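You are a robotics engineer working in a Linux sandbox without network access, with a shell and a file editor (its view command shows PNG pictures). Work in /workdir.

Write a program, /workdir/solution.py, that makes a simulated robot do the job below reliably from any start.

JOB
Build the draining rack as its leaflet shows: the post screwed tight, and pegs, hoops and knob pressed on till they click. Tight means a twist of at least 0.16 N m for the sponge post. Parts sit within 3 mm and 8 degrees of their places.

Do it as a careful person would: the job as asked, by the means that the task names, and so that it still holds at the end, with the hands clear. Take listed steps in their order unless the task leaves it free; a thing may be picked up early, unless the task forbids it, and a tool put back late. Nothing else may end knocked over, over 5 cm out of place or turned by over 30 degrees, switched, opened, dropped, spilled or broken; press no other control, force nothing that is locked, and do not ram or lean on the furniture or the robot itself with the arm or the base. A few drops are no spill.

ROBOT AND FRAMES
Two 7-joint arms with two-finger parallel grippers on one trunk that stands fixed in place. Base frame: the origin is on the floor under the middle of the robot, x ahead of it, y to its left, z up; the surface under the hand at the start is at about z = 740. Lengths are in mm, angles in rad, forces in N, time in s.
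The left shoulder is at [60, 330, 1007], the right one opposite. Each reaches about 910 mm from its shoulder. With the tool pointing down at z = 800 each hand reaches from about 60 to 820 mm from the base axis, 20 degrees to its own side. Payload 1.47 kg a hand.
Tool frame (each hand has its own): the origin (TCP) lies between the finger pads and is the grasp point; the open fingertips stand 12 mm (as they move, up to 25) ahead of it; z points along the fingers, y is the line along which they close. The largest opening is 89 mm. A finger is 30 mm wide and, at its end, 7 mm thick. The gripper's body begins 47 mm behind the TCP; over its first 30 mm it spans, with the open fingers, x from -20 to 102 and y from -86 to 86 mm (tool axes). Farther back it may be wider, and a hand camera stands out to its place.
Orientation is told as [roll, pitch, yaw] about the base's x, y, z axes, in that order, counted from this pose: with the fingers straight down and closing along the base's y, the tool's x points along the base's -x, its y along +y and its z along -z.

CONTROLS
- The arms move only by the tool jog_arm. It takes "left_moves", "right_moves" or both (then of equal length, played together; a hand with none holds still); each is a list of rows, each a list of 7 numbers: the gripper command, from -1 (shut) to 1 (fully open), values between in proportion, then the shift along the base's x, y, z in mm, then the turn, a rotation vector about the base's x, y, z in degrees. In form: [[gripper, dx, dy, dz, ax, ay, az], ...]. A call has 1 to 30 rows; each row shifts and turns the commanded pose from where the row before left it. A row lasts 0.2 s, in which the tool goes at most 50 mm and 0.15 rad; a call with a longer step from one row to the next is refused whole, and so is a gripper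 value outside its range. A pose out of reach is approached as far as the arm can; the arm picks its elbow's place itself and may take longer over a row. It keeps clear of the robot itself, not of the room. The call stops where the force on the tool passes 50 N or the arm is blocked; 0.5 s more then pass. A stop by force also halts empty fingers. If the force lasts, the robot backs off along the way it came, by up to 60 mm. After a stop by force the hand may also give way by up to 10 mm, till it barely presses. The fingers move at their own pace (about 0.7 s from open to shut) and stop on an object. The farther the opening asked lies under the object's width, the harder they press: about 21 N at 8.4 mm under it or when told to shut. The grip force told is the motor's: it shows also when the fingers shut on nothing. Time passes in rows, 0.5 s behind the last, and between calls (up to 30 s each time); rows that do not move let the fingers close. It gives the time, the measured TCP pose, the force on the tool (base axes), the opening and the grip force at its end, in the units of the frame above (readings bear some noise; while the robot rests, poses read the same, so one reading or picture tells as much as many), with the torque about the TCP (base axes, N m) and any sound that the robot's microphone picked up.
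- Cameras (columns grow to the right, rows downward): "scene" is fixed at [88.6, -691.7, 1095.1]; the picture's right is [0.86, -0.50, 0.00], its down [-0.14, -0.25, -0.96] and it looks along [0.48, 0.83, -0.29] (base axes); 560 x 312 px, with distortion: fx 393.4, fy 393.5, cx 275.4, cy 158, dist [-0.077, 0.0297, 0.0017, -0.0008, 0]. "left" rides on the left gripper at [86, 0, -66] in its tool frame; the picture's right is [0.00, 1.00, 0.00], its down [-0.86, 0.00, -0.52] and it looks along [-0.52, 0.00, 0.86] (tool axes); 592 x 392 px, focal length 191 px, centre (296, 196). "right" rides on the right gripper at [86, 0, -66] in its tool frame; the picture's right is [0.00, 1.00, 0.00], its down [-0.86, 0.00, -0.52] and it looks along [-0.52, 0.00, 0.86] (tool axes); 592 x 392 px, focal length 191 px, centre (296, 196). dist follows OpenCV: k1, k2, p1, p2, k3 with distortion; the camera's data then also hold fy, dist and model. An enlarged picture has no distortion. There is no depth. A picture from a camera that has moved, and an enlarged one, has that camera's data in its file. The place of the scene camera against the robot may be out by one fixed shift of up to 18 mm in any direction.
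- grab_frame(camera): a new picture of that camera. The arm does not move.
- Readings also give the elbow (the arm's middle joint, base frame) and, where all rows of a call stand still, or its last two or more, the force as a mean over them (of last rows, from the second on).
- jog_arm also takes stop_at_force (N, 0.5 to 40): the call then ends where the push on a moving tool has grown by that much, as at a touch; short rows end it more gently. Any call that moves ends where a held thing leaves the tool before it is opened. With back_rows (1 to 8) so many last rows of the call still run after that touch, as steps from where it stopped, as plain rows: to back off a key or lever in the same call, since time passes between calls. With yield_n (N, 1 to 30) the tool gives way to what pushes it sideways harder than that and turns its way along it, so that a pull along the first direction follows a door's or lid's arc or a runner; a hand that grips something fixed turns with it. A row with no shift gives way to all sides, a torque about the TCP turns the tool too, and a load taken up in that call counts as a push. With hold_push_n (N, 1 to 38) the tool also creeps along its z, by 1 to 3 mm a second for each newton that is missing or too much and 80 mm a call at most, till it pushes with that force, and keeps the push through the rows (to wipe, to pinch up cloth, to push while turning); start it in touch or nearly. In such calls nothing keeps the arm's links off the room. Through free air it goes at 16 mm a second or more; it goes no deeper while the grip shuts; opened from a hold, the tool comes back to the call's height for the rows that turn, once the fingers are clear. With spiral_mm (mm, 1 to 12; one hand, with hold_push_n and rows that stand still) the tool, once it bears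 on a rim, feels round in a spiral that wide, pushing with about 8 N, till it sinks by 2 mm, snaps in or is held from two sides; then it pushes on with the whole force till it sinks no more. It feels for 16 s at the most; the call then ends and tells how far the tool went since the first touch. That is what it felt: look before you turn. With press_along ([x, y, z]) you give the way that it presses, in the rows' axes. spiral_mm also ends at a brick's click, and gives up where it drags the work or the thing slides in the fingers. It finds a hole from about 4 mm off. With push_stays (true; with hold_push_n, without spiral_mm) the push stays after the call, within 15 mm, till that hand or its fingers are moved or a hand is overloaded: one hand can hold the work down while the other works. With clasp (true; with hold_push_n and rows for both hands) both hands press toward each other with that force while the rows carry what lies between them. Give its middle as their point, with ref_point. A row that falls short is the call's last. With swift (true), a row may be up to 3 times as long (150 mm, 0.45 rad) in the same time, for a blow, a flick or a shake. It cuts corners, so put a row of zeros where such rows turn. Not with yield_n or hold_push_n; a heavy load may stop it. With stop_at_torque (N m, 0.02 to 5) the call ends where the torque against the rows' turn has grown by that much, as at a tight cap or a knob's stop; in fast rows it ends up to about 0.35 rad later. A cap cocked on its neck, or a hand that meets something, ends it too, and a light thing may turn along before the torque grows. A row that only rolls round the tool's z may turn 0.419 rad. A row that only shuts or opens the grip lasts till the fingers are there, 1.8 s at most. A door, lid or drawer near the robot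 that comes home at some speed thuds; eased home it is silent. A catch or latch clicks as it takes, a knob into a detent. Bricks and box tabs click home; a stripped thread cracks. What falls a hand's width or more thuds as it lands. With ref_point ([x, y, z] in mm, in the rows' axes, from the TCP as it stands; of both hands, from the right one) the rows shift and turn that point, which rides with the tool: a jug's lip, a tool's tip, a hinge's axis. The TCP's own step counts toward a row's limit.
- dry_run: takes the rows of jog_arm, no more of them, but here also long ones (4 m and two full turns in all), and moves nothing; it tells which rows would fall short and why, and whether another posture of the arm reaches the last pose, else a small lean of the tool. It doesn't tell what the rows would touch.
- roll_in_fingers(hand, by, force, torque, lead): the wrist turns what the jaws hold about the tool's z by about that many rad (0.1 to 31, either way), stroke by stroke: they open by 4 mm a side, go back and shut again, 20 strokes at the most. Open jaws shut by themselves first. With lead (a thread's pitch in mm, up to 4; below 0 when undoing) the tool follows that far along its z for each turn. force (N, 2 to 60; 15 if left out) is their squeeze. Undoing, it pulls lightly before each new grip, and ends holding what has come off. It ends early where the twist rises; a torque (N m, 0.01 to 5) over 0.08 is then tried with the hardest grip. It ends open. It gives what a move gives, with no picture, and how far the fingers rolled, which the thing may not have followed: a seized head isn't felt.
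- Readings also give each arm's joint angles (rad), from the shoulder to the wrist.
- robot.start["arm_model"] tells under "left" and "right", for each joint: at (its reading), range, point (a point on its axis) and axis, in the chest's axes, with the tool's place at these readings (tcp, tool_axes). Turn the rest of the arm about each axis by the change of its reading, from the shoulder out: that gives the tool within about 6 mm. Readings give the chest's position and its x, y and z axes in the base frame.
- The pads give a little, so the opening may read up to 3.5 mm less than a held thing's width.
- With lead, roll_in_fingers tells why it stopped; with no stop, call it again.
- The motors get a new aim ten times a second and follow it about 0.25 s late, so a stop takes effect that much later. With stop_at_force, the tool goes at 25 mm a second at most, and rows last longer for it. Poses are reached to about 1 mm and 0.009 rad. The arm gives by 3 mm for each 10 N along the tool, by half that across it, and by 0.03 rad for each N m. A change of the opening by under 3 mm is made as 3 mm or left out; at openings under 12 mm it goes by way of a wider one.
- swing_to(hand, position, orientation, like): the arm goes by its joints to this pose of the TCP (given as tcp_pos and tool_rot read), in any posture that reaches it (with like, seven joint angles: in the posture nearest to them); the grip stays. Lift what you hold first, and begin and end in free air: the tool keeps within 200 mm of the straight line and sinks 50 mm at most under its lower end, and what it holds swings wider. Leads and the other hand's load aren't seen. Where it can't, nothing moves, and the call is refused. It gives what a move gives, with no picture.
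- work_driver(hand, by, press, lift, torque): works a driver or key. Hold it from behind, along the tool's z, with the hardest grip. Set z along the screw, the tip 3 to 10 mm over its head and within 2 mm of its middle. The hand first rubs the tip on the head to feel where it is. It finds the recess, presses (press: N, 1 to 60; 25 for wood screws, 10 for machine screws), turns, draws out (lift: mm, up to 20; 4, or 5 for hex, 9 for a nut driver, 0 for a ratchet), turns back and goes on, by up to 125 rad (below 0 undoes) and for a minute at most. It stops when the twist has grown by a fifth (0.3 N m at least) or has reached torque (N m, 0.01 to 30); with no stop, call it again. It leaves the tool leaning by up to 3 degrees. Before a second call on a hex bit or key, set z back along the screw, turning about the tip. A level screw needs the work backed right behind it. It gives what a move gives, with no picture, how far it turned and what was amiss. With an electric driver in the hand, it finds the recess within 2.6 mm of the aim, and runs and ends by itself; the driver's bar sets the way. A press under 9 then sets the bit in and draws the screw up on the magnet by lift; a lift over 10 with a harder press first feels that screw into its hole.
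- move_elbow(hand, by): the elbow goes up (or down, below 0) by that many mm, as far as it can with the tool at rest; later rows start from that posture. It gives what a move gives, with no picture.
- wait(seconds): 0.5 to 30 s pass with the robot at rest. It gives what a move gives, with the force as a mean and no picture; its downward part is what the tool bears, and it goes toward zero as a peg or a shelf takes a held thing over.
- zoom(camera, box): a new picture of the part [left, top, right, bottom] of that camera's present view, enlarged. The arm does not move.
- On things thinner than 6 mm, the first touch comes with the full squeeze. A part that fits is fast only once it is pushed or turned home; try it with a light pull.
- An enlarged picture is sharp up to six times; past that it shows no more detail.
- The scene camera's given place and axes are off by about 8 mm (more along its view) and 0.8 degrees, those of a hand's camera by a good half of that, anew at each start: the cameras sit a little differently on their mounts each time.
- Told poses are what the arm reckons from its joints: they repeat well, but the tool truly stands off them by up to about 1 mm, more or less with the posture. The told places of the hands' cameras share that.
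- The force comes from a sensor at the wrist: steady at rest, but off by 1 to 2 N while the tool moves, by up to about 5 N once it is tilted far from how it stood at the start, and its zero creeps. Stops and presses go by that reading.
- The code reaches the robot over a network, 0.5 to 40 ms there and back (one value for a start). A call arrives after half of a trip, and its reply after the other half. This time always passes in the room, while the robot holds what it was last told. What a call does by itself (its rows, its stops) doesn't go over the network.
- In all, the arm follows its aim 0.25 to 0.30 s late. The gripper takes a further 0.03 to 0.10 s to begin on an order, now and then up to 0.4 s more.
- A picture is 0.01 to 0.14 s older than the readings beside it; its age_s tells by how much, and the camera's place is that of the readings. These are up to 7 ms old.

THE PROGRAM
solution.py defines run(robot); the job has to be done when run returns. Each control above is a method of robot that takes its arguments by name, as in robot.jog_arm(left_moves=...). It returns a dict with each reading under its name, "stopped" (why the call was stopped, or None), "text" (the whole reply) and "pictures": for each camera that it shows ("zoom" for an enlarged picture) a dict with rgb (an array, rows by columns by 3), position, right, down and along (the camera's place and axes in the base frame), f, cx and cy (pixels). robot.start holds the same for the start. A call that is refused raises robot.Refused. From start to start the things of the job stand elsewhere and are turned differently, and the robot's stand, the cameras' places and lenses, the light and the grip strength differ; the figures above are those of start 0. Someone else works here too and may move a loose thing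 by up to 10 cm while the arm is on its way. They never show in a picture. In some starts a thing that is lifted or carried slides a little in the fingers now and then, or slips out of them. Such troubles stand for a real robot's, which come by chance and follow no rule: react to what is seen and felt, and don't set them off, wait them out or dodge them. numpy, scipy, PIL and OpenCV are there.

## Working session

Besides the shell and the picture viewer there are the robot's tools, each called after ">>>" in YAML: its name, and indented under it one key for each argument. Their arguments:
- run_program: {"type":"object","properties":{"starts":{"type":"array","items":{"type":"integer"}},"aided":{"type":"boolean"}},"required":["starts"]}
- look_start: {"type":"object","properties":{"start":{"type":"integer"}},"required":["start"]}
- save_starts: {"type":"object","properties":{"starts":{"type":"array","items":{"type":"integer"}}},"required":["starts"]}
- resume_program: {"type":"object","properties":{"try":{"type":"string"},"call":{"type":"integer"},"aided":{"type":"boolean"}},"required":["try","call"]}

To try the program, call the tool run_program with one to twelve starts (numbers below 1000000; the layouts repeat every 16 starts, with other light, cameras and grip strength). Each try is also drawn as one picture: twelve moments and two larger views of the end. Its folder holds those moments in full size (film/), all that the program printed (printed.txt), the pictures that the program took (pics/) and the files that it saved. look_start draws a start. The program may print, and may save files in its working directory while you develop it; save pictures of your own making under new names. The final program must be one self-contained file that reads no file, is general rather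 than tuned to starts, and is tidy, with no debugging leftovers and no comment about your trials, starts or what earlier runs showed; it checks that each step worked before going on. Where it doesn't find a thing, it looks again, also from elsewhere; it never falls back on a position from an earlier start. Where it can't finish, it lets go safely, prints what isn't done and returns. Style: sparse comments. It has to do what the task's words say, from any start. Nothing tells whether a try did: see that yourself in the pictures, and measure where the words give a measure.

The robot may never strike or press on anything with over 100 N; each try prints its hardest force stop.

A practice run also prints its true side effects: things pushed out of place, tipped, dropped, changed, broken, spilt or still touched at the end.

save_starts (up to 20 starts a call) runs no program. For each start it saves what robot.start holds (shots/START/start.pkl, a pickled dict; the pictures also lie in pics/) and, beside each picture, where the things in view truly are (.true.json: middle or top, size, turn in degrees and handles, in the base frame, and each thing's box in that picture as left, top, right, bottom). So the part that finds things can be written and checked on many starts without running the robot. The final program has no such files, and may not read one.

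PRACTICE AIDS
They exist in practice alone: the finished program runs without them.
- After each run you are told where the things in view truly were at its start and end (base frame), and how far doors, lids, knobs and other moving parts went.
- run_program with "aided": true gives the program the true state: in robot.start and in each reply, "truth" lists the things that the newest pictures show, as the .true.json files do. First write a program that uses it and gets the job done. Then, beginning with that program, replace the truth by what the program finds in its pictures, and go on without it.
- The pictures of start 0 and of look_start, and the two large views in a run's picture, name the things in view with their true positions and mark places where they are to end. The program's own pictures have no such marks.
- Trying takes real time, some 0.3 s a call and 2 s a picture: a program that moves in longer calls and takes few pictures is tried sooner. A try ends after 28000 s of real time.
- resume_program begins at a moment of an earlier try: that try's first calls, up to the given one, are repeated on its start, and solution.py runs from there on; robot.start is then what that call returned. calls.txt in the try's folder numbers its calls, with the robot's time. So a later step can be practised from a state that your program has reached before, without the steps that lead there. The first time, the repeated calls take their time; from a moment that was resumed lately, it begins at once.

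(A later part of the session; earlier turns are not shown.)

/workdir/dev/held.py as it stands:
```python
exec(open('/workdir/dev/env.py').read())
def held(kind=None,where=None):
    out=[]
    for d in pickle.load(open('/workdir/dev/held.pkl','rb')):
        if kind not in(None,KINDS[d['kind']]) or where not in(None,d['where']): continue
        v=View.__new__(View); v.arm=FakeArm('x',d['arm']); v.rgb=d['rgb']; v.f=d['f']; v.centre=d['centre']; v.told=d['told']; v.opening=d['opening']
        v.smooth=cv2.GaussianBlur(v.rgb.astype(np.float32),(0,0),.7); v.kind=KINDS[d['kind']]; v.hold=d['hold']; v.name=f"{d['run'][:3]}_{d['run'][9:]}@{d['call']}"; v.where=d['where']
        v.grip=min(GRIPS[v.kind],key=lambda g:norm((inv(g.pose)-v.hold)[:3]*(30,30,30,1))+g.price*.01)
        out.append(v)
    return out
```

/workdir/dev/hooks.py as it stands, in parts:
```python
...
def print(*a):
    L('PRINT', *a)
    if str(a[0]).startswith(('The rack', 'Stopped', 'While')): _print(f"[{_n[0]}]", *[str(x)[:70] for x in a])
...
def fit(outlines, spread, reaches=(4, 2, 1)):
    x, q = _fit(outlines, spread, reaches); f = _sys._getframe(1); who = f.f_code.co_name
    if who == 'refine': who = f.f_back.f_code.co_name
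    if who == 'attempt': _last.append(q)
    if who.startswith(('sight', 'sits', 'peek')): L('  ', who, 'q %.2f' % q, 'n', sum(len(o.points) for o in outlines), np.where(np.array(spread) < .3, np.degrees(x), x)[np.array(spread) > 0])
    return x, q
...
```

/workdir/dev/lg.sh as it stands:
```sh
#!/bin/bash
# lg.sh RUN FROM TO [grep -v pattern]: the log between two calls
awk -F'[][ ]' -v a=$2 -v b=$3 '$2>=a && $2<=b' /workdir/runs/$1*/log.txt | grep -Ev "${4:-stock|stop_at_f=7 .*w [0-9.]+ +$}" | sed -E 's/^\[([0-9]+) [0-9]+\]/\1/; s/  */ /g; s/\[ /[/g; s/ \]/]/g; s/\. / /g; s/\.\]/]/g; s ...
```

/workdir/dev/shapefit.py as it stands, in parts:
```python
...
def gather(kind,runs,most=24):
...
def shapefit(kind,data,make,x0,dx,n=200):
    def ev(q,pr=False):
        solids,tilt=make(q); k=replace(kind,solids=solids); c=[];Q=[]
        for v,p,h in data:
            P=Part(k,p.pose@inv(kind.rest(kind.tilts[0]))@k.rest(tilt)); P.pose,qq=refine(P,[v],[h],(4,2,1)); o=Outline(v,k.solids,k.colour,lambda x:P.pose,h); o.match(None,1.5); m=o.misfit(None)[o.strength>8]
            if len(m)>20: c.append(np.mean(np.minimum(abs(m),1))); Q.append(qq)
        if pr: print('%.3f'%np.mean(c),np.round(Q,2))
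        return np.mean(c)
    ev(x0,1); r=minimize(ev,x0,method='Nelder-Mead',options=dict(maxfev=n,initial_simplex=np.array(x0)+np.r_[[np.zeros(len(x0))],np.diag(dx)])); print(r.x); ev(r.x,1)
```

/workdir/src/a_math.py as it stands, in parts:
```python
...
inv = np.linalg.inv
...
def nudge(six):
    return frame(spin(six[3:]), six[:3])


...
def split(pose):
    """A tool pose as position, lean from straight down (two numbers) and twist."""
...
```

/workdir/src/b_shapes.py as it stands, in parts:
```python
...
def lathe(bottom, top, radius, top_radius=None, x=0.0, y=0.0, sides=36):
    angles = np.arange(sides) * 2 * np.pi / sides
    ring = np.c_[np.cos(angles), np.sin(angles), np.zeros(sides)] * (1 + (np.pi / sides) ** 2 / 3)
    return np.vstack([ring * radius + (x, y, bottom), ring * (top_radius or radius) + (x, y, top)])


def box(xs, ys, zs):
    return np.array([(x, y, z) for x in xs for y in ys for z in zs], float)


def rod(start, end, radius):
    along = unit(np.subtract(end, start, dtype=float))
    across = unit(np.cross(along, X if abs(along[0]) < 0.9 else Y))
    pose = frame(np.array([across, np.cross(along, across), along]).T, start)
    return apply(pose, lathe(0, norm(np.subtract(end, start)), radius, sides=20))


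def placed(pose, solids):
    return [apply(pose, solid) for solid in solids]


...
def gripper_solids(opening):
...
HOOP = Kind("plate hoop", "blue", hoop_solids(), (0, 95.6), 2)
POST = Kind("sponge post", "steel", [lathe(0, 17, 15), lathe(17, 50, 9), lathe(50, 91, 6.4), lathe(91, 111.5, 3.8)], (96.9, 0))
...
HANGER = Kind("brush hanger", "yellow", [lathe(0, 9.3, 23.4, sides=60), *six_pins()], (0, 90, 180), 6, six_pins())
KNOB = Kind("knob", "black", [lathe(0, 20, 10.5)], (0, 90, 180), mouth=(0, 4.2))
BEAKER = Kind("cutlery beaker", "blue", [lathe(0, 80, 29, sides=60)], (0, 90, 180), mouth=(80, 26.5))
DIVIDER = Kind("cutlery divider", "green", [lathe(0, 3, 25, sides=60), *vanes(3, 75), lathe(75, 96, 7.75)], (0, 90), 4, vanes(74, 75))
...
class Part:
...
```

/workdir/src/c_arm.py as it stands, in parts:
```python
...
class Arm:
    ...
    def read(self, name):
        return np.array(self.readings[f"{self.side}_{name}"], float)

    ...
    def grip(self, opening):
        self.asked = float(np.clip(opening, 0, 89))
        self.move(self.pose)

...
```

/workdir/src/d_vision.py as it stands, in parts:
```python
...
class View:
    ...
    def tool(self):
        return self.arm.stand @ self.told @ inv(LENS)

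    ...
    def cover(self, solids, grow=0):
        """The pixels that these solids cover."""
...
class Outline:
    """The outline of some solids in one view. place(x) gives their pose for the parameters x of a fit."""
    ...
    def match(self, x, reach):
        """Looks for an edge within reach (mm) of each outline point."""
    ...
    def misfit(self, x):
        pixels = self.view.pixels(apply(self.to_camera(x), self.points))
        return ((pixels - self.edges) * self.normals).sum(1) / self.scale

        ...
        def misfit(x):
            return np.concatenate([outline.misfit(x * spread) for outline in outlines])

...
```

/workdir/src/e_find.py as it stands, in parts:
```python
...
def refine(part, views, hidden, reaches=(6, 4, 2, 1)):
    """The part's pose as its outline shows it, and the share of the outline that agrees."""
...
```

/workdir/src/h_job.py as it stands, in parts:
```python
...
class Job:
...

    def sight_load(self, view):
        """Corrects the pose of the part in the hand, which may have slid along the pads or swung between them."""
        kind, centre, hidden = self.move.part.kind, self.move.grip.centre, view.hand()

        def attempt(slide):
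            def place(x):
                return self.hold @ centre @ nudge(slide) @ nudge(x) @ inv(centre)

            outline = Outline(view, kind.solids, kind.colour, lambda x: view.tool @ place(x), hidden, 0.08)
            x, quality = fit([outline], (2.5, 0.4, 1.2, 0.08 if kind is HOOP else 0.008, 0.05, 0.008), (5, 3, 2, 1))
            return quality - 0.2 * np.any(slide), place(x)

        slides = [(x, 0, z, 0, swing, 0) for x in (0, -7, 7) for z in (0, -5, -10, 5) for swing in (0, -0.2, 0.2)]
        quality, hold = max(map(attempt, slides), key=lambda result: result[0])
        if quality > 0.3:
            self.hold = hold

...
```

View /tmp/m.png

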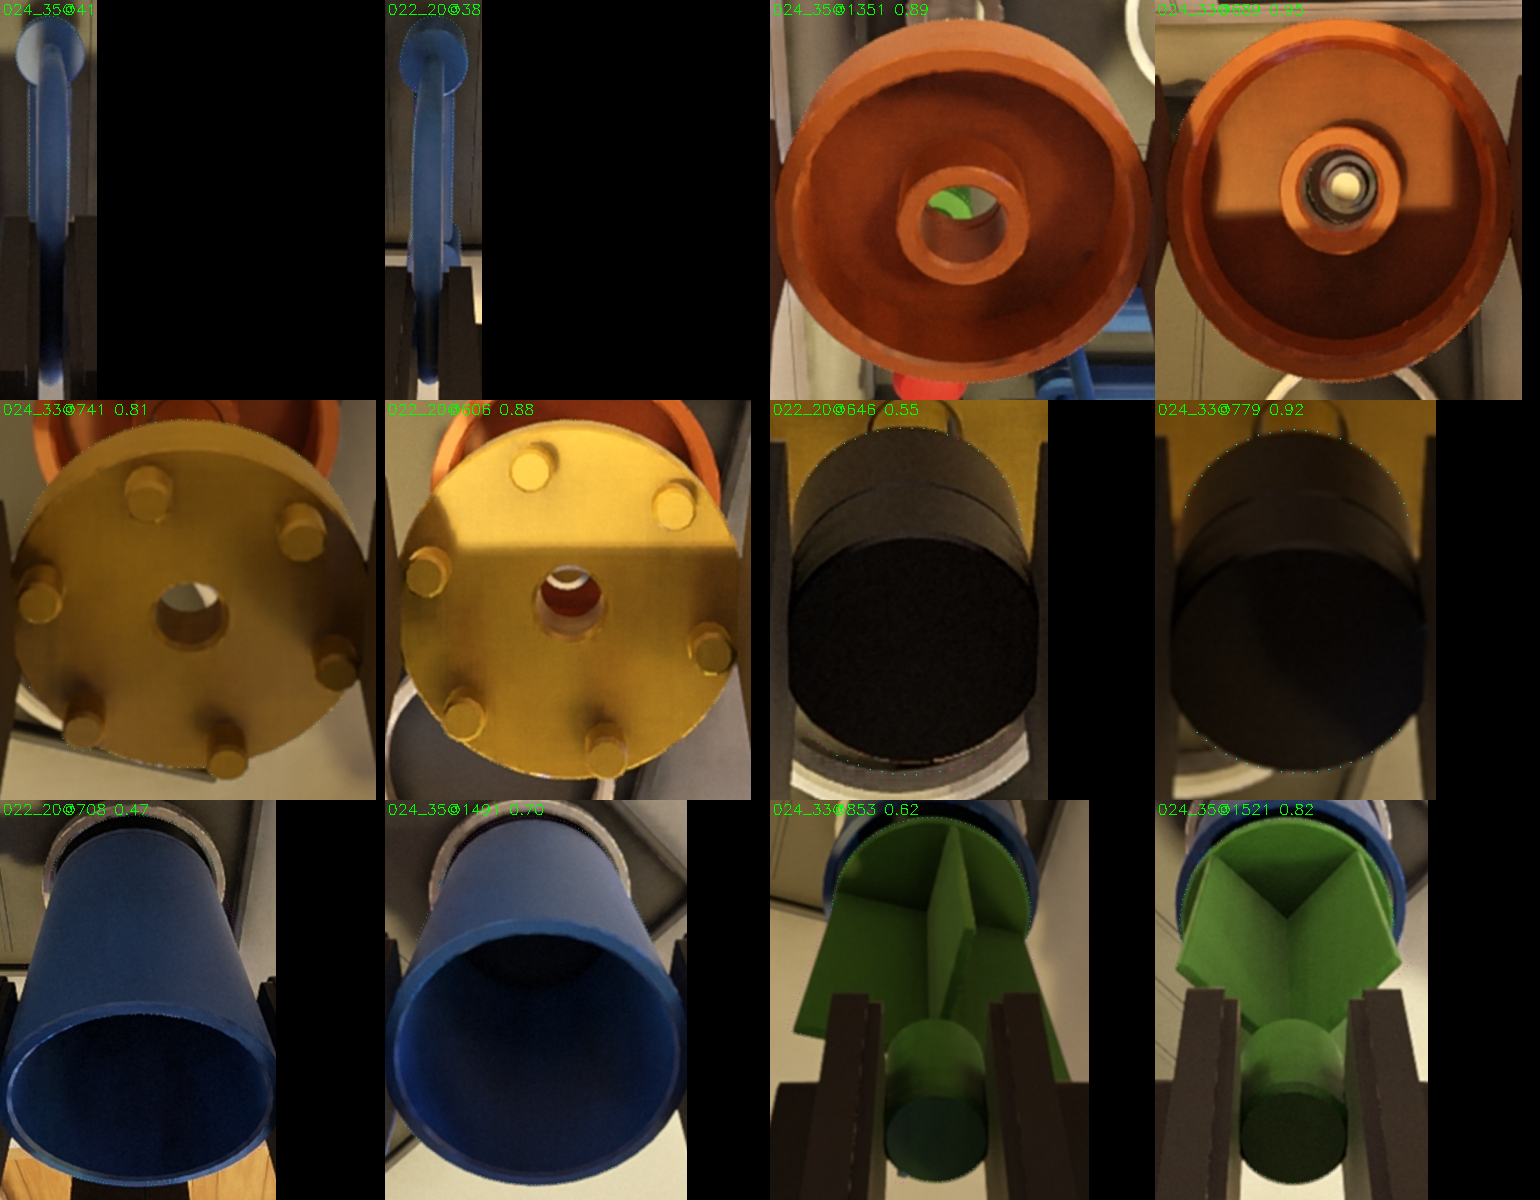

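```bash
cd /workdir && dev/lg.sh 024_start35 408 425 | cut -c1-170; dev/lg.sh 024_start33 845 862| cut -c1-170;  dev/lg.sh 024_start34 536 548| cut -c1-170; grep -hE 'sight_load' runs/0{18,20,22}_start{16,17,18,20}*/log.txt 2>/dev/null | sed -E 's/^\[([0-9]+) [0-9]+\]/\1/; s/  */ /g; s/\[ /[/g; s/ \]/]/g; s/sight_load //' | awk '/[ \[]-?([3-9]|[1-9][0-9])\.[0-9]?[] ]/' | tr '\n' '|'
```

```text
408 grip 0 5.9 26.5 [587.2 138.6 828.9] [0.3 -0.1 0]
408 insert
411 sight_rack q 0.98 n 201 [-0.4 0.5 0.1 -0.1]
415 sight_load q 0.60/0.87 [-4.6 0 5] [-0.2 -4 -0]
418 r 9 f2.5 [605.8 27.7 843.9] F [0.2 -0.2 0.2] w 5.9 row 5: TOUCH 
423 bear 8 [-0.4 0.2 8.5 0.2 -0.1] -> [-3.5 0.1 6.2 0.1 -0] F [-0.5 0.2 1.3] 
423 8.2:4(1.7) 8.0:7(2.8) 7.2:7(2.2) 6.1:9(2.2) 6.2:1(0.5)
846 grip 0 15.7 21.8 [732.2 -272.1 849.5] [-0.2 -0.7 0.2]
846 insert
849 sight_rack q 0.65 n 652 [0.1 -0.1 0.1 -0.2]
853 sight_load q 0.62/0.83 [-3.2 0 -4.4] [0.1 -1.1 -0]
856 r 30 f2.5 [599.2 -114.2 889.7] F [0 -0.4 -0.1] w 15.7 
857 r 12 f2.5 [599.4 -114 866.3] F [-0.3 -0.6 -0.1] w 15.7 
858 bear 8 [0.2 0 -3.6 -0.2 -0] -> [0.4 0.1 -3.2 -0.2 -0] F [-0.1 -0.3 0.2] 
858 96.8:0(0.3)
859 grip 30 29.7 0.0 [599.6 -113.9 866.8] [0 -0.6 0.3]
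540 grip 0 17.5 23.8 [430.6 -172.7 772.2] [2.7 1 3]
540 put_down
543 sight_load q 0.68/0.88 [1.1 -0.2 3.3] [0.3 1.1 0]
545 r 11 f3 [511.9 -136.7 782.6] F [1.2 -0.1 1] w 17.5 row 8: TOUCH 
546 grip 32 31.9 0.1 [511.9 -136.7 782.6] [1.1 0.2 0.8]
132 q 0.36/0.55 [8.3 0. -4.3] [-0. -0.3 -0.]|135 q 0.56/0.69 [4. -0. -1.3] [0. -11.6 -0.]|162 q 0.52/0.63 [-1.1 0. -4.9] [-0. -0.5 0.]|193 q 0.26/0.55 [7.6 -0. -4.3] [-0. -0.5 0.]|103 q 0.36/0.82 [-5.6 -0. -9.] [0. -0.9 -0.]|133 q 0.80/0.87 [-0.6 -0.3 -1.4] [0.1 -3. 0.]|206 q 0.79/0.85 [3.4 0. 0.6] [0. 1.1 -0.]|227 q 0.48/0.81 [7. -0.3 -4.4] [-0. -0.5 0.]|258 q 0.68/0.88 [10.8 -0.4 -1.8] [0. -10.5 0.]|300 q 0.92/0.93 [-0.6 -0. -0.9] [-0. 3.4 -0.]|189 q 0.90/0.93 [-0.8 -0. -0.9] [-0. 3.5 -0.]|238 q 0.92/0.93 [-1.4 -0. -0.8] [0. 3.2 0.]|646 q 0.55/0.86 [-1.6 -0. -3.3] [0. -0.5 0.]|
```

```bash
cd /workdir && cat > /tmp/sf.py <<'E'
exec(open('/workdir/dev/held.py').read())
exec(open('/workdir/dev/shapefit.py').read().split('\n',1)[1])
def jaws(v):
    s=gripper_solids(v.opening); return v.cover(placed(v.tool,s[:4]+s[5:]),2+v.f/100)
def both(kind,make,x0,dx,n=160):
    data=gather(kind,['024_start32','024_start33','024_start34','024_start35','022_start20'],8)
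    H=[v for v in held(kind) if v.name[:3]>='022']; H=H[::len(H)//10+1]
    for v in H: v.mask=jaws(v)
    def ev(q,pr=False):
        solids=make(q); k=replace(kind,solids=solids); c=[];Q=[];Q2=[]
        for v,p,h in data:
            P=Part(k,p.pose); P.pose,qq=refine(P,[v],[h],(3,1)); o=Outline(v,k.solids,k.colour,lambda x:P.pose,h); o.match(None,1.5); m=o.misfit(None)[o.strength>8]
            if len(m)>20: c.append(np.mean(np.minimum(abs(m),1))); Q.append(qq)
        for v in H:
            ce=v.grip.centre
            o=Outline(v,solids,k.colour,lambda x:v.tool@v.hold@ce@nudge(x)@inv(ce),v.mask,.08); x,qq=fit([o],(1,.4,.6,.08 if kind is HOOP else .008,.03,.008),(3,2,1)); o.match(x,1.5); m=o.misfit(x)[o.strength>8]
            if len(m)>15: c.append(np.mean(np.minimum(abs(m),1))); Q2.append(qq)
        if pr: print('%.3f'%np.mean(c),np.round(Q,2),np.round(Q2,2))
        return np.mean(c)
    print(kind.name); ev(x0,1); r=minimize(ev,x0,method='Nelder-Mead',options=dict(maxfev=n,initial_simplex=np.array(x0)+np.r_[[np.zeros(len(x0))],np.diag(dx)])); print(r.x); ev(r.x,1)
def hoop(q):
    fr,fh,rr,zc,R,bw,b0,b1=q
    arch = [(0, 35-R + R * np.cos(a), zc-R + R * np.sin(a)) for a in np.linspace(0, np.pi / 2, 5)]
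    line = [(0, 35, 15), *arch, *[(0, -y, z) for _, y, z in arch[::-1]], (0, -35, 15)]
    return ([lathe(0, fh, fr, y=y) for y in (-35, 35)] + [box((-bw, bw), (-35, 35), (b0, b1))] + [rod(a, b, rr) for a, b in zip(line, line[1:])])
if sys.argv[1]=='a':
    both(HOOP,hoop,[9.2,15.5,2.8,74.7,22,5.5,3,14],[.3,.6,.2,.6,1.5,.4,1,1],220)
else:
    both(BEAKER,lambda q:[lathe(0,q[0],q[1],q[2],sides=60)],[80,29,29],[.8,.4,.4],70)
    both(KNOB,lambda q:[lathe(0,q[0],q[1],q[2])],[20,10.5,10.5],[.6,.3,.3],70)
    both(HANGER,lambda q:[lathe(0,q[0],q[1],sides=60)]+[lathe(q[0], q[2], q[3], None, q[4] * np.cos(a), q[4] * np.sin(a), 16) for a in np.arange(6) * np.pi / 3],[9.3,23.4,14.3,2.6,19.2],[.5,.3,.5,.2,.3],90)
    both(DIVIDER,lambda q:[lathe(0,q[0],q[1],sides=60),box((-q[2],q[2]),(-1,1),(3,q[3])),box((-1,1),(-q[2],q[2]),(3,q[3])),lathe(q[3],q[4],q[5])],[3,25,24.5,75,96,7.75],[.6,.3,.4,.8,.8,.2],110)
    both(POST,lambda q:[lathe(0, q[0], q[1]), lathe(q[0], q[2], q[3]), lathe(q[2], q[4], q[5]), lathe(q[4], q[6], q[7])],[17,15,50,9,91,6.4,111.5,3.8],[.5,.3,.7,.3,.7,.2,.7,.2],140)
E
export OMP_NUM_THREADS=1; (python3 /tmp/sf.py a > /tmp/a.txt 2>&1 &) ; timeout 560 python3 /tmp/sf.py b; cat /tmp/a.txt
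```

```text
cutlery beaker
0.365 [0.89 0.6  0.57 0.74 0.65] [0.64 0.91 0.39 0.47 0.75]
[79.3  28.97 28.74]
0.143 [0.95 0.97 0.97 0.96 0.97] [0.86 0.91 0.89 0.71 0.88]
knob
0.218 [0.66 0.84 0.79 0.73 0.8 ] [0.58 0.88 0.92 0.92 0.85]
[19.32 10.38 10.46]
0.120 [0.92 0.88 0.94 0.77 0.81] [0.83 0.9  0.9  0.92 0.87]
brush hanger
0.232 [0.7  0.7  0.83 0.97] [0.86 0.85 0.8  0.81 0.88]
[ 8.34 23.33 13.24  2.73 18.91]
0.162 [0.79 0.78 0.81 0.97] [0.88 0.92 0.82 0.83 0.91]
cutlery divider
0.280 [0.65 0.68 0.84 0.73 0.83] [0.86 0.79 0.62 0.84 0.82]
[ 4.63 24.64 23.57 74.51 96.2   7.72]
0.168 [0.83 0.97 0.97 0.96 0.94] [0.96 0.68 0.92 0.95 0.86]
sponge post
0.349 [0.75 0.65 0.75 0.74 0.83] [0.74 0.78 0.62 0.51 0.5  0.61 0.64 0.06]
[ 17.36  14.82  50.15   8.92  90.79   6.38 111.49   4.  ]
0.292 [0.77 0.71 0.82 0.77 0.86] [0.8  0.82 0.63 0.51 0.53 0.53 0.55]
plate hoop
0.261 [0.88 0.85 0.83 0.88 0.81 0.91 0.88] [0.85 0.85 0.79 0.82 0.77 0.88 0.91 0.75 0.69]
[ 9.52 16.11  2.84 74.58 21.75  5.91  1.93 13.75]
0.139 [0.91 0.96 0.84 0.96 0.95 0.88 0.86] [0.95 0.96 0.97 0.9  0.95 0.97 0.96 0.97 0.92]
```

```bash
cd /workdir && cat src/e_find.py src/f_terrain.py
```

```text
# ---------------------------------------------------------------- finding things

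CELL = 4.0
UNSEEN = np.float32(0.4)    # the share of a colour that is granted to what a view can't see


def volume(views, colour, low, high, layers, hidden):
    """For each cell above a patch of table: how much the views show the colour there, and the weight of those that see it."""
    size = tuple(int(n) for n in (np.subtract(high, low)[::-1] // CELL + 1))
    total = np.zeros((layers, size[1], size[0], 2), np.float32)
    for view, mask in zip(views, hidden):
        seen = np.float32(mask == 0)
        image = np.dstack([np.float32(view.shows(colour)) * seen, seen])
        lens = np.array([[view.f, 0, view.centre[0]], [0, view.f, view.centre[1]], [0, 0, 1]]) @ inv(view.pose)[:3]
        for layer in range(layers):
            plane = np.array([[0, CELL, low[0]], [CELL, 0, low[1]], [0, 0, TABLE + (layer + 0.5) * CELL], [0, 0, 1]])
            total[layer] += cv2.warpPerspective(image, lens @ plane, size, flags=cv2.INTER_LINEAR | cv2.WARP_INVERSE_MAP)
    return total[..., 0] / (total[..., 1] + 0.05), total[..., 1]


def probes(solids):
    """Points inside some solids on the table, and points on the table around them."""
    shares = (0.94, 0.8) if np.ptp(solids[0][:, 0]) > 200 else (0.65, 0.3)
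    inside = np.vstack([s.mean(0) + share * (s[::len(s) // 10 * 2 + 1] - s.mean(0)) for s in solids for share in shares])
    print_ = np.zeros((400, 400), np.uint8)
    for solid in solids:
        if solid[:, 2].min() < TABLE + 20:
            cv2.fillConvexPoly(print_, cv2.convexHull(np.int32(solid[:, :2] + 200)), 1)
    around = cv2.findContours(cv2.dilate(print_, disc(9)), cv2.RETR_EXTERNAL, cv2.CHAIN_APPROX_NONE)[0][0][:, 0] - 200
    around = around[::len(around) // 24]
    return inside, np.c_[around, np.full(len(around), TABLE + 5)]


def guesses(kind, tilts, views, hidden, low, high):
    """Poses at which the pictures show this kind's colour and shape, the best first."""
    margin = 170 if kind is BASE else 70
    low, high = np.subtract(low, margin), np.add(high, margin)
    layers = int(max(apply(kind.rest(tilt), np.vstack(kind.solids))[:, 2].max() for tilt in tilts) - TABLE) // int(CELL) + 2
    filled, _ = volume(views, kind.colour, low, high, layers, hidden)
    edge = int(margin // CELL)
    cells = np.argwhere(filled[:4, edge:-edge, edge:-edge].max(0) > 0.3) + edge
    found = []
    for tilt in tilts if len(cells) else ():
        shapes = probes(placed(kind.rest(tilt), kind.solids))
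        poses = turn(Z, kind.turns(tilt, 4 if kind is BASE else 10))
        scores = []
        for pose in poses:
            steps = [np.int32(np.round((apply(pose, points) - (0, 0, TABLE + CELL / 2)) / CELL)) for points in shapes]
            inside, around = (filled[s[:, 2].clip(0), cells[:, :1] + s[:, 0], cells[:, 1:] + s[:, 1]].mean(1) for s in steps)
            scores.append(inside - 0.8 * around)
        best, score = np.argmax(scores, 0), np.max(scores, 0)
        while score.max() > 0.25:
            k = score.argmax()
            found.append((score[k], shift(*(low + cells[k] * CELL)) @ poses[best[k]] @ kind.rest(tilt)))
            score[norm(cells - cells[k], axis=1) * CELL < (100 if kind is BASE else 18)] = 0
    return sorted(found, key=lambda guess: -guess[0])


def moved(pose, centre):
    """The pose as a function of a small shift and a turn about a centre."""
    return lambda x: shift(*centre) @ nudge(x) @ shift(*-centre) @ pose


def refine(part, views, hidden, reaches=(6, 4, 2, 1)):
    """The part's pose as its outline shows it, and the share of the outline that agrees."""
    place = moved(part.pose, part.middle)
    spread = (6, 6, 0, 0, 0, 0.15 if part.kind.folds or part.pose[2, 2] ** 2 < 0.9 else 0)
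    x, quality = fit([Outline(view, part.kind.solids, part.kind.colour, place, mask) for view, mask in zip(views, hidden)],
                     np.multiply((1.5, 1.5, 1, 0.05, 0.05, 0.05), len(views)) if part.astray else spread, reaches)
    return place(x), quality


def screens(views, part, others):
    """For each view, the pixels in which the hand or another part may hide this part's outline."""
    masks = []
    for view in views:
        eye = view.pose[:3, 3]
        front = [o for o in others if o.kind in KIT and (o.kind.colour == part.kind.colour or norm(o.middle - eye) < norm(part.middle - eye) + 10)]
        masks.append(view.hand() | view.cover([solid for other in front for solid in other.solids], 1 + view.f / 150))
    return masks


def overlap(a, b):
    corners = [np.vstack([s for s in part.solids])[:, :2] for part in (a, b)]
    return cv2.intersectConvexConvex(*(cv2.convexHull(np.float32(c)) for c in corners))[0] > 60


def locate(kind, views, low, high, others, count, tilts, least):
    """Up to count parts of a kind that lie within a patch of table, apart from the other parts."""
    hidden = [view.hand() for view in views]
    fits = []
    for score, pose in guesses(kind, tilts, views, hidden, low, high):
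        part = Part(kind, pose)
        if len(fits) < 2 * count + 4 and not any(overlap(part, other) for other in others):
            part.pose, quality = refine(part, views, screens(views, part, others))
            fits.append((score, quality, part))
    found = []
    for score, quality, part in sorted(fits, key=lambda f: -f[0] - f[1]):
        if score + quality > least and not any(overlap(part, other) for other in others + found):
            found.append(part)
    return found[:count]


def colour_test(kind, views, others, ground):
    """A function that tells for points in space how much all views show this kind's colour there."""
    images = []
    for view in views:
        image = np.float32(view.shows(kind.colour))
        for other in others:
            if other.kind in KIT:
                cover = view.cover(other.solids, 1) > 0
                image[cover] = np.maximum(image[cover] * (other.kind.colour != kind.colour), UNSEEN)
        images.append(np.pad(np.where(view.hand(), UNSEEN, image)[1:-1, 1:-1], 1, constant_values=UNSEEN))

    def shown(points):
        colour = np.mean([sample(image, view.project(points)) for view, image in zip(views, images)], 0)
        return colour - np.clip(ground.depth(points[..., None, :], 0) / 10 - 0.3, 0, 1)

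    return shown


@lru_cache(None)
def core(kind):
    """Some points just under a part's surface."""
    points = np.vstack([0.85 * (skin([solid], 4) - solid.mean(0)) + solid.mean(0) for solid in kind.solids])
    return np.random.default_rng(0).permutation(points)[:120]


def strays(kind, shown, low, high):
    """Parts that may lie anyhow, on or against other things: random poses climb towards where the kind's colour is shown."""
    dice, middle = np.random.default_rng(0), core(kind).mean(0)
    points = core(kind) - middle
    slabs = np.moveaxis(np.mgrid[low[0]:high[0]:CELL, low[1]:high[1]:CELL, TABLE + 3:TABLE + 120:CELL], 0, -1)
    cells = np.vstack([slab[shown(slab) > 0.6] for slab in slabs])
    if not len(cells):
        return []
    rotations = Rotation.from_quat(dice.normal(size=(12000, 4))).as_matrix()
    poses = frame(rotations, dice.choice(cells, 12000) - (rotations @ dice.choice(points, 12000)[..., None])[..., 0])
    scores = shown(apply(poses, points)).mean(1)
    for count, size in zip(np.geomspace(1500, 150, 160), np.geomspace(5, 0.4, 160)):
        best = np.argsort(-scores)[:int(count)]
        steps = size * dice.normal(size=(2, len(best), 3))
        tries = poses[best] @ frame(spin(steps[0] / norm(points, axis=1).max()), steps[1])
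        score = shown(apply(tries, points)).mean(1)
        poses, scores = np.where((score > scores[best])[:, None, None], tries, poses[best]), np.maximum(score, scores[best])
    parts = []
    for pose in poses[np.argsort(-scores)] @ shift(*-middle):
        if len(parts) < 8 and not any(near(part, pose, 15, 30) for part in parts):
            parts.append(Part(kind, pose, True))
    return parts


def near(part, pose, distance, degrees):
    """Whether a part lies within this distance and angle of a pose, whatever its turn about its own axis."""
    return norm(part.middle - Part(part.kind, pose).middle) < distance and angle_between(part.pose[:3, 2], pose[:3, 2]) < degrees


def settled(part):
    """The part as it rests on the bare table, if its pose is close to that."""
    for tilt in part.kind.tilts:
        ahead = part.pose[:, 2 if tilt % 180 else 0]
        rest = Part(part.kind, turn(Z, np.degrees(np.arctan2(ahead[1], ahead[0]))) @ part.kind.rest(tilt))
        rest.pose = shift(*(part.middle - rest.middle)[:2]) @ rest.pose
        if near(part, rest.pose, 3.5, 10):
            return rest
    return part


def contrast(solids, pose, view, hidden):
    """How strongly a view shows edges along the outline of some solids."""
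    outline = Outline(view, solids, None, lambda x: pose, hidden)
    outline.match(None, 0.5)
    return np.sum(np.sqrt(np.maximum(outline.strength, 0))) / (len(outline.strength) + 10)


def true_turn(part, view, hidden):
    """The part's pose, turned to where its marks lie on edges."""
    poses = part.pose @ turn(Z, wrap(part.kind.turns(0, 2), 360 / part.kind.folds))
    return max(poses, key=lambda pose: contrast(part.kind.marks, pose, view, hidden))


def rate(part, views, others):
    """Refines a part's pose and tells how well its outline, and the opening at one of its ends, agree with the views."""
    hidden = screens(views, part, others)
    part.pose = refine(part, views, hidden, (3, 2, 1))[0]
    marks = []
    for view, mask in zip(views, hidden):
        pose, quality = refine(part, [view], [mask], (2, 1))
        if part.kind.mouth:
            height, radius = part.kind.mouth
            eye = unit(apply(inv(pose), view.pose[:3, 3]) - height * Z)
            if eye[2] * (1 if height else -1) > 0.3:
                quality += 0.15 * np.clip(contrast([lathe(height, height + 0.1, radius)], pose, view, mask) - 1.2, -1, 1)
        marks.append(quality)
    return np.mean(marks)


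def candidates(kind, views, low, high, others, ground):
    """Where a part of this kind may be, however it lies: scores up to about 2 and parts, the best first."""
    shown = colour_test(kind, views, others, ground)
    parts = locate(kind, views, low, high, others, 3, kind.tilts, 0.5) + strays(kind, shown, low, high)
    if kind.mouth:
        parts += [replace(part, pose=part.pose @ kind.overturn) for part in parts]
    scores = [rate(part, views, others) + shown(apply(part.pose, core(kind))[None]).mean() + 0.05 * (not part.astray) for part in parts]
    return sorted(zip(scores, parts), key=lambda pair: -pair[0])


def find_base(views, low, high):
    """The base's pose to within some millimetres; its ring and studs tell which way round it lies."""
    hidden = [view.hand() for view in views]
    fits = []
    for _, pose in guesses(BASE, (0,), views, hidden, low, high)[:3]:
        for way in (0, 180):
            places, quality = [], 0
            for view, mask in zip(views, hidden):
                place = moved(pose @ turn(Z, way), pose[:3, 3])
                x, share = fit([Outline(view, [TRAY], "grey", place, mask), Outline(view, STUD_TOPS + RING_TOP, "white", place, mask)],
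                               (10, 10, 0, 0, 0, 0.05), (14, 8, 4, 2))
                places.append(x)
                quality += share / len(views)
            fits.append((quality, place(np.median(places, 0))))
    return max(fits, key=lambda f: f[0], default=(0, None))


def find_leaflet(views, base):
    """The leaflet leans behind the base: on its plane the prints in all views fall together."""
    across, up = np.meshgrid(np.arange(-270, 271, 3.0), np.arange(3, 130, 3.0))
    sheet = np.stack([up * np.sin(LEAFLET_LEAN), across, up * np.cos(LEAFLET_LEAN)], -1)
    images = [np.dstack([np.log(view.smooth.mean(2) + 10), np.float32(view.hand() == 0)]) for view in views]

    def agreement(pose):
        prints = []
        for view, image in zip(views, images):
            pixels = view.project(apply(pose, sheet))
            light, free = np.moveaxis(sample(image, pixels), 2, 0)
            prints.append(np.tanh(10 * (light - cv2.GaussianBlur(light, (0, 0), 2))) * free * view.contains(pixels, 8))
        return (np.sum(prints, 0) ** 2 - np.sum(np.square(prints), 0)).mean(0)

    pose = shift(base[0, 3] + 125, base[1, 3], TABLE)
    for steps in ([shift(x) for x in range(-60, 121, 4)], turn(Z, np.arange(-8, 8.1)), [shift(x) for x in range(-6, 7, 2)]):
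        pose = max((pose @ step for step in steps), key=lambda pose: agreement(pose).sum())
    columns = agreement(pose)
    columns = np.convolve(np.minimum(columns, np.median(columns) / 2), np.ones(131), "same")
    return pose @ shift(y=np.mean(across[0, columns > 0.985 * columns.max()]))


def calibrate(arm, views, base):
    """Finds how the camera sits on this hand, from the fingers and the base. Gives the base's pose as this arm sees it."""
    def seen_from(view, pose):
        return lambda x: view.pose @ inv(nudge(x[:6])) @ inv(view.pose) @ pose(x)

    def tray(x):
        return shift(*x[6:9]) @ base @ turn(Z, x[9])

    for reaches in ((12, 8, 5), (4, 3, 2, 1)):
        outlines = []
        for view in views:
            root = view.cover(placed(view.tool, [box((-20, 20), (-90, 90), (-60, fingertip(view.opening) - 33))]))
            outlines += [Outline(view, finger_solids(view.opening), "black", seen_from(view, lambda x, tool=view.tool: tool), root, 0.2),
                         Outline(view, STUD_TOPS + RING_TOP, "white", seen_from(view, tray), None, 0.25)]
            if reaches[0] > 10:
                outlines.append(Outline(view, [TRAY], "grey", seen_from(view, tray), None, 1))
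        x, _ = fit(outlines, [5] * 3 + [0.012] * 3 + [8, 8, 0.5, 2], reaches)
        base, arm.mount = tray(x), arm.mount @ nudge(x[:6])
    return base


def table_colour(views):
    spots = np.array([(x, y, TABLE) for x in range(450, 760, 10) for y in range(-300, 300, 10)])
    colours = np.vstack([sample(view.smooth, pixels[view.contains(pixels)])[:, 0] for view in views for pixels in [view.project(spots)]])
    order = np.argsort(colours.sum(1))
    return np.median(colours[order[int(0.55 * len(order)):int(0.9 * len(order))]], 0)


# ---------------------------------------------------------------- what is in the way

MAP_LOW, MAP_HIGH, MAP_STEP = np.array([200.0, -760.0]), np.array([1000.0, 760.0]), 2.0
MARGINS = (2, 5, 9, 15, 22)


def clutter_map(views, parts, front):
    """Heights of the things that are no part of the job: the space that no view shows to be empty."""
    solids = [solid for part in parts for solid in part.solids]
    filled, weight = volume(views, "thing", MAP_LOW, MAP_HIGH, 32, [view.hand() | view.cover(solids, 3) for view in views])
    full = np.uint8((filled > 0.8) & (weight > 1.5))
    layer, heights = cv2.morphologyEx(full[:5].min(0), cv2.MORPH_OPEN, np.ones((4, 4), np.uint8)), np.zeros_like(full[0])
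    for level, cells in enumerate(full):
        layer = cv2.morphologyEx(cells, cv2.MORPH_OPEN, np.ones((3, 3), np.uint8)) & cv2.dilate(layer, disc(1))
        heights[layer > 0] = (level + 1) * CELL
    heights = cv2.resize(heights, None, fx=CELL / MAP_STEP, fy=CELL / MAP_STEP, interpolation=cv2.INTER_NEAREST)
    heights[:max(0, int((front - MAP_LOW[0]) / MAP_STEP))] = 0
    return heights * (Terrain(0 * heights, parts).grown[15] == 0)


def skin(solids, spacing):
    """Points spread over the faces of some solids."""
    points = []
    for solid in solids:
        for corners in solid[ConvexHull(solid).simplices]:
            count = int(norm(corners - corners[[1, 2, 0]], axis=1).max() / spacing * 1.5) + 1
            i, j = np.triu_indices(count + 1)
            points.append(np.c_[i, j - i, count - j] @ corners / count)
    points = np.vstack(points)
    points = points[np.argsort(-norm(points - points.mean(0), axis=1))]
    return points[np.unique(np.round(points / spacing), axis=0, return_index=True)[1]]


@lru_cache(None)
def hand_skin(*openings):
    """Points on the fingers and on the rest of the hand, at these openings."""
    return (skin([s for opening in openings for s in finger_solids(opening)], 4),
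            skin(gripper_solids(max(openings))[4:] + WRIST, 11))


class Terrain:
    """A map of heights above the table."""

    def __init__(self, clutter, parts):
        solids = [solid for part in parts for solid in (placed(part.pose, RELIEF) if part.kind is BASE else part.solids)]
        top = np.zeros_like(clutter)
        for solid in sorted(solids, key=lambda s: s[:, 2].max()):
            corners = np.int32(np.round((solid[:, :2] - MAP_LOW)[:, ::-1] / MAP_STEP * 8))
            cv2.fillConvexPoly(top, cv2.convexHull(corners), int(np.clip(round(solid[:, 2].max() - TABLE), 0, 255)), shift=3)
        self.top = np.maximum(top, clutter)
        self.grown = {margin: cv2.dilate(self.top, disc(margin / MAP_STEP)) for margin in (0, *MARGINS)}
        self.grown["wrist"] = cv2.dilate(self.grown[22], np.ones((43, 43), np.uint8))

    def depth(self, points, margin):
        """How far the deepest point lies under the top of whatever is within the margin of it."""
        cells = np.int32((points[..., :2] - MAP_LOW) / MAP_STEP + 0.5).clip(0, np.array(self.top.shape) - 1)
        return (self.grown[margin][cells[..., 0], cells[..., 1]] + (TABLE - points[..., 2])).max(-1)

    def crowding(self, arm, poses, openings):
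        """A cost for each tool pose that grows as the room around the hand shrinks; infinite if it would touch."""
        fingers, body = (apply(poses, points) for points in hand_skin(*openings))
        cost = np.where(self.depth(arm.wrist(poses)[:, None], "wrist") < -52, 0, np.inf)
        for near, wide, price in zip(MARGINS, MARGINS[1:], (np.inf, 2.0, 0.6, 0.25)):
            cost += np.where((self.depth(fingers, near) > -0.5) | (self.depth(body, wide) > -near - 2), price, 0)
        return cost

    def free_spots(self, area, near, count):
        """Places within the hull of some points that have room around them, the roomiest and nearest first."""
        inside = cv2.fillConvexPoly(np.zeros_like(self.top), cv2.convexHull(np.int32((area - MAP_LOW)[:, ::-1] / MAP_STEP)), 1)
        room = cv2.distanceTransform(np.uint8(self.top == 0) & cv2.dilate(inside, disc(20)), cv2.DIST_L2, 3) * MAP_STEP
        places = np.moveaxis(np.indices(room.shape), 0, -1) * MAP_STEP + MAP_LOW
        score = np.minimum(room, 80) - 0.05 * norm(places - near, axis=2)
        spots = []
        for _ in range(count):
            spots.append(places[np.unravel_index(score.argmax(), score.shape)])
            score[norm(places - spots[-1], axis=2) < 90] = -np.inf
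        return spots
```

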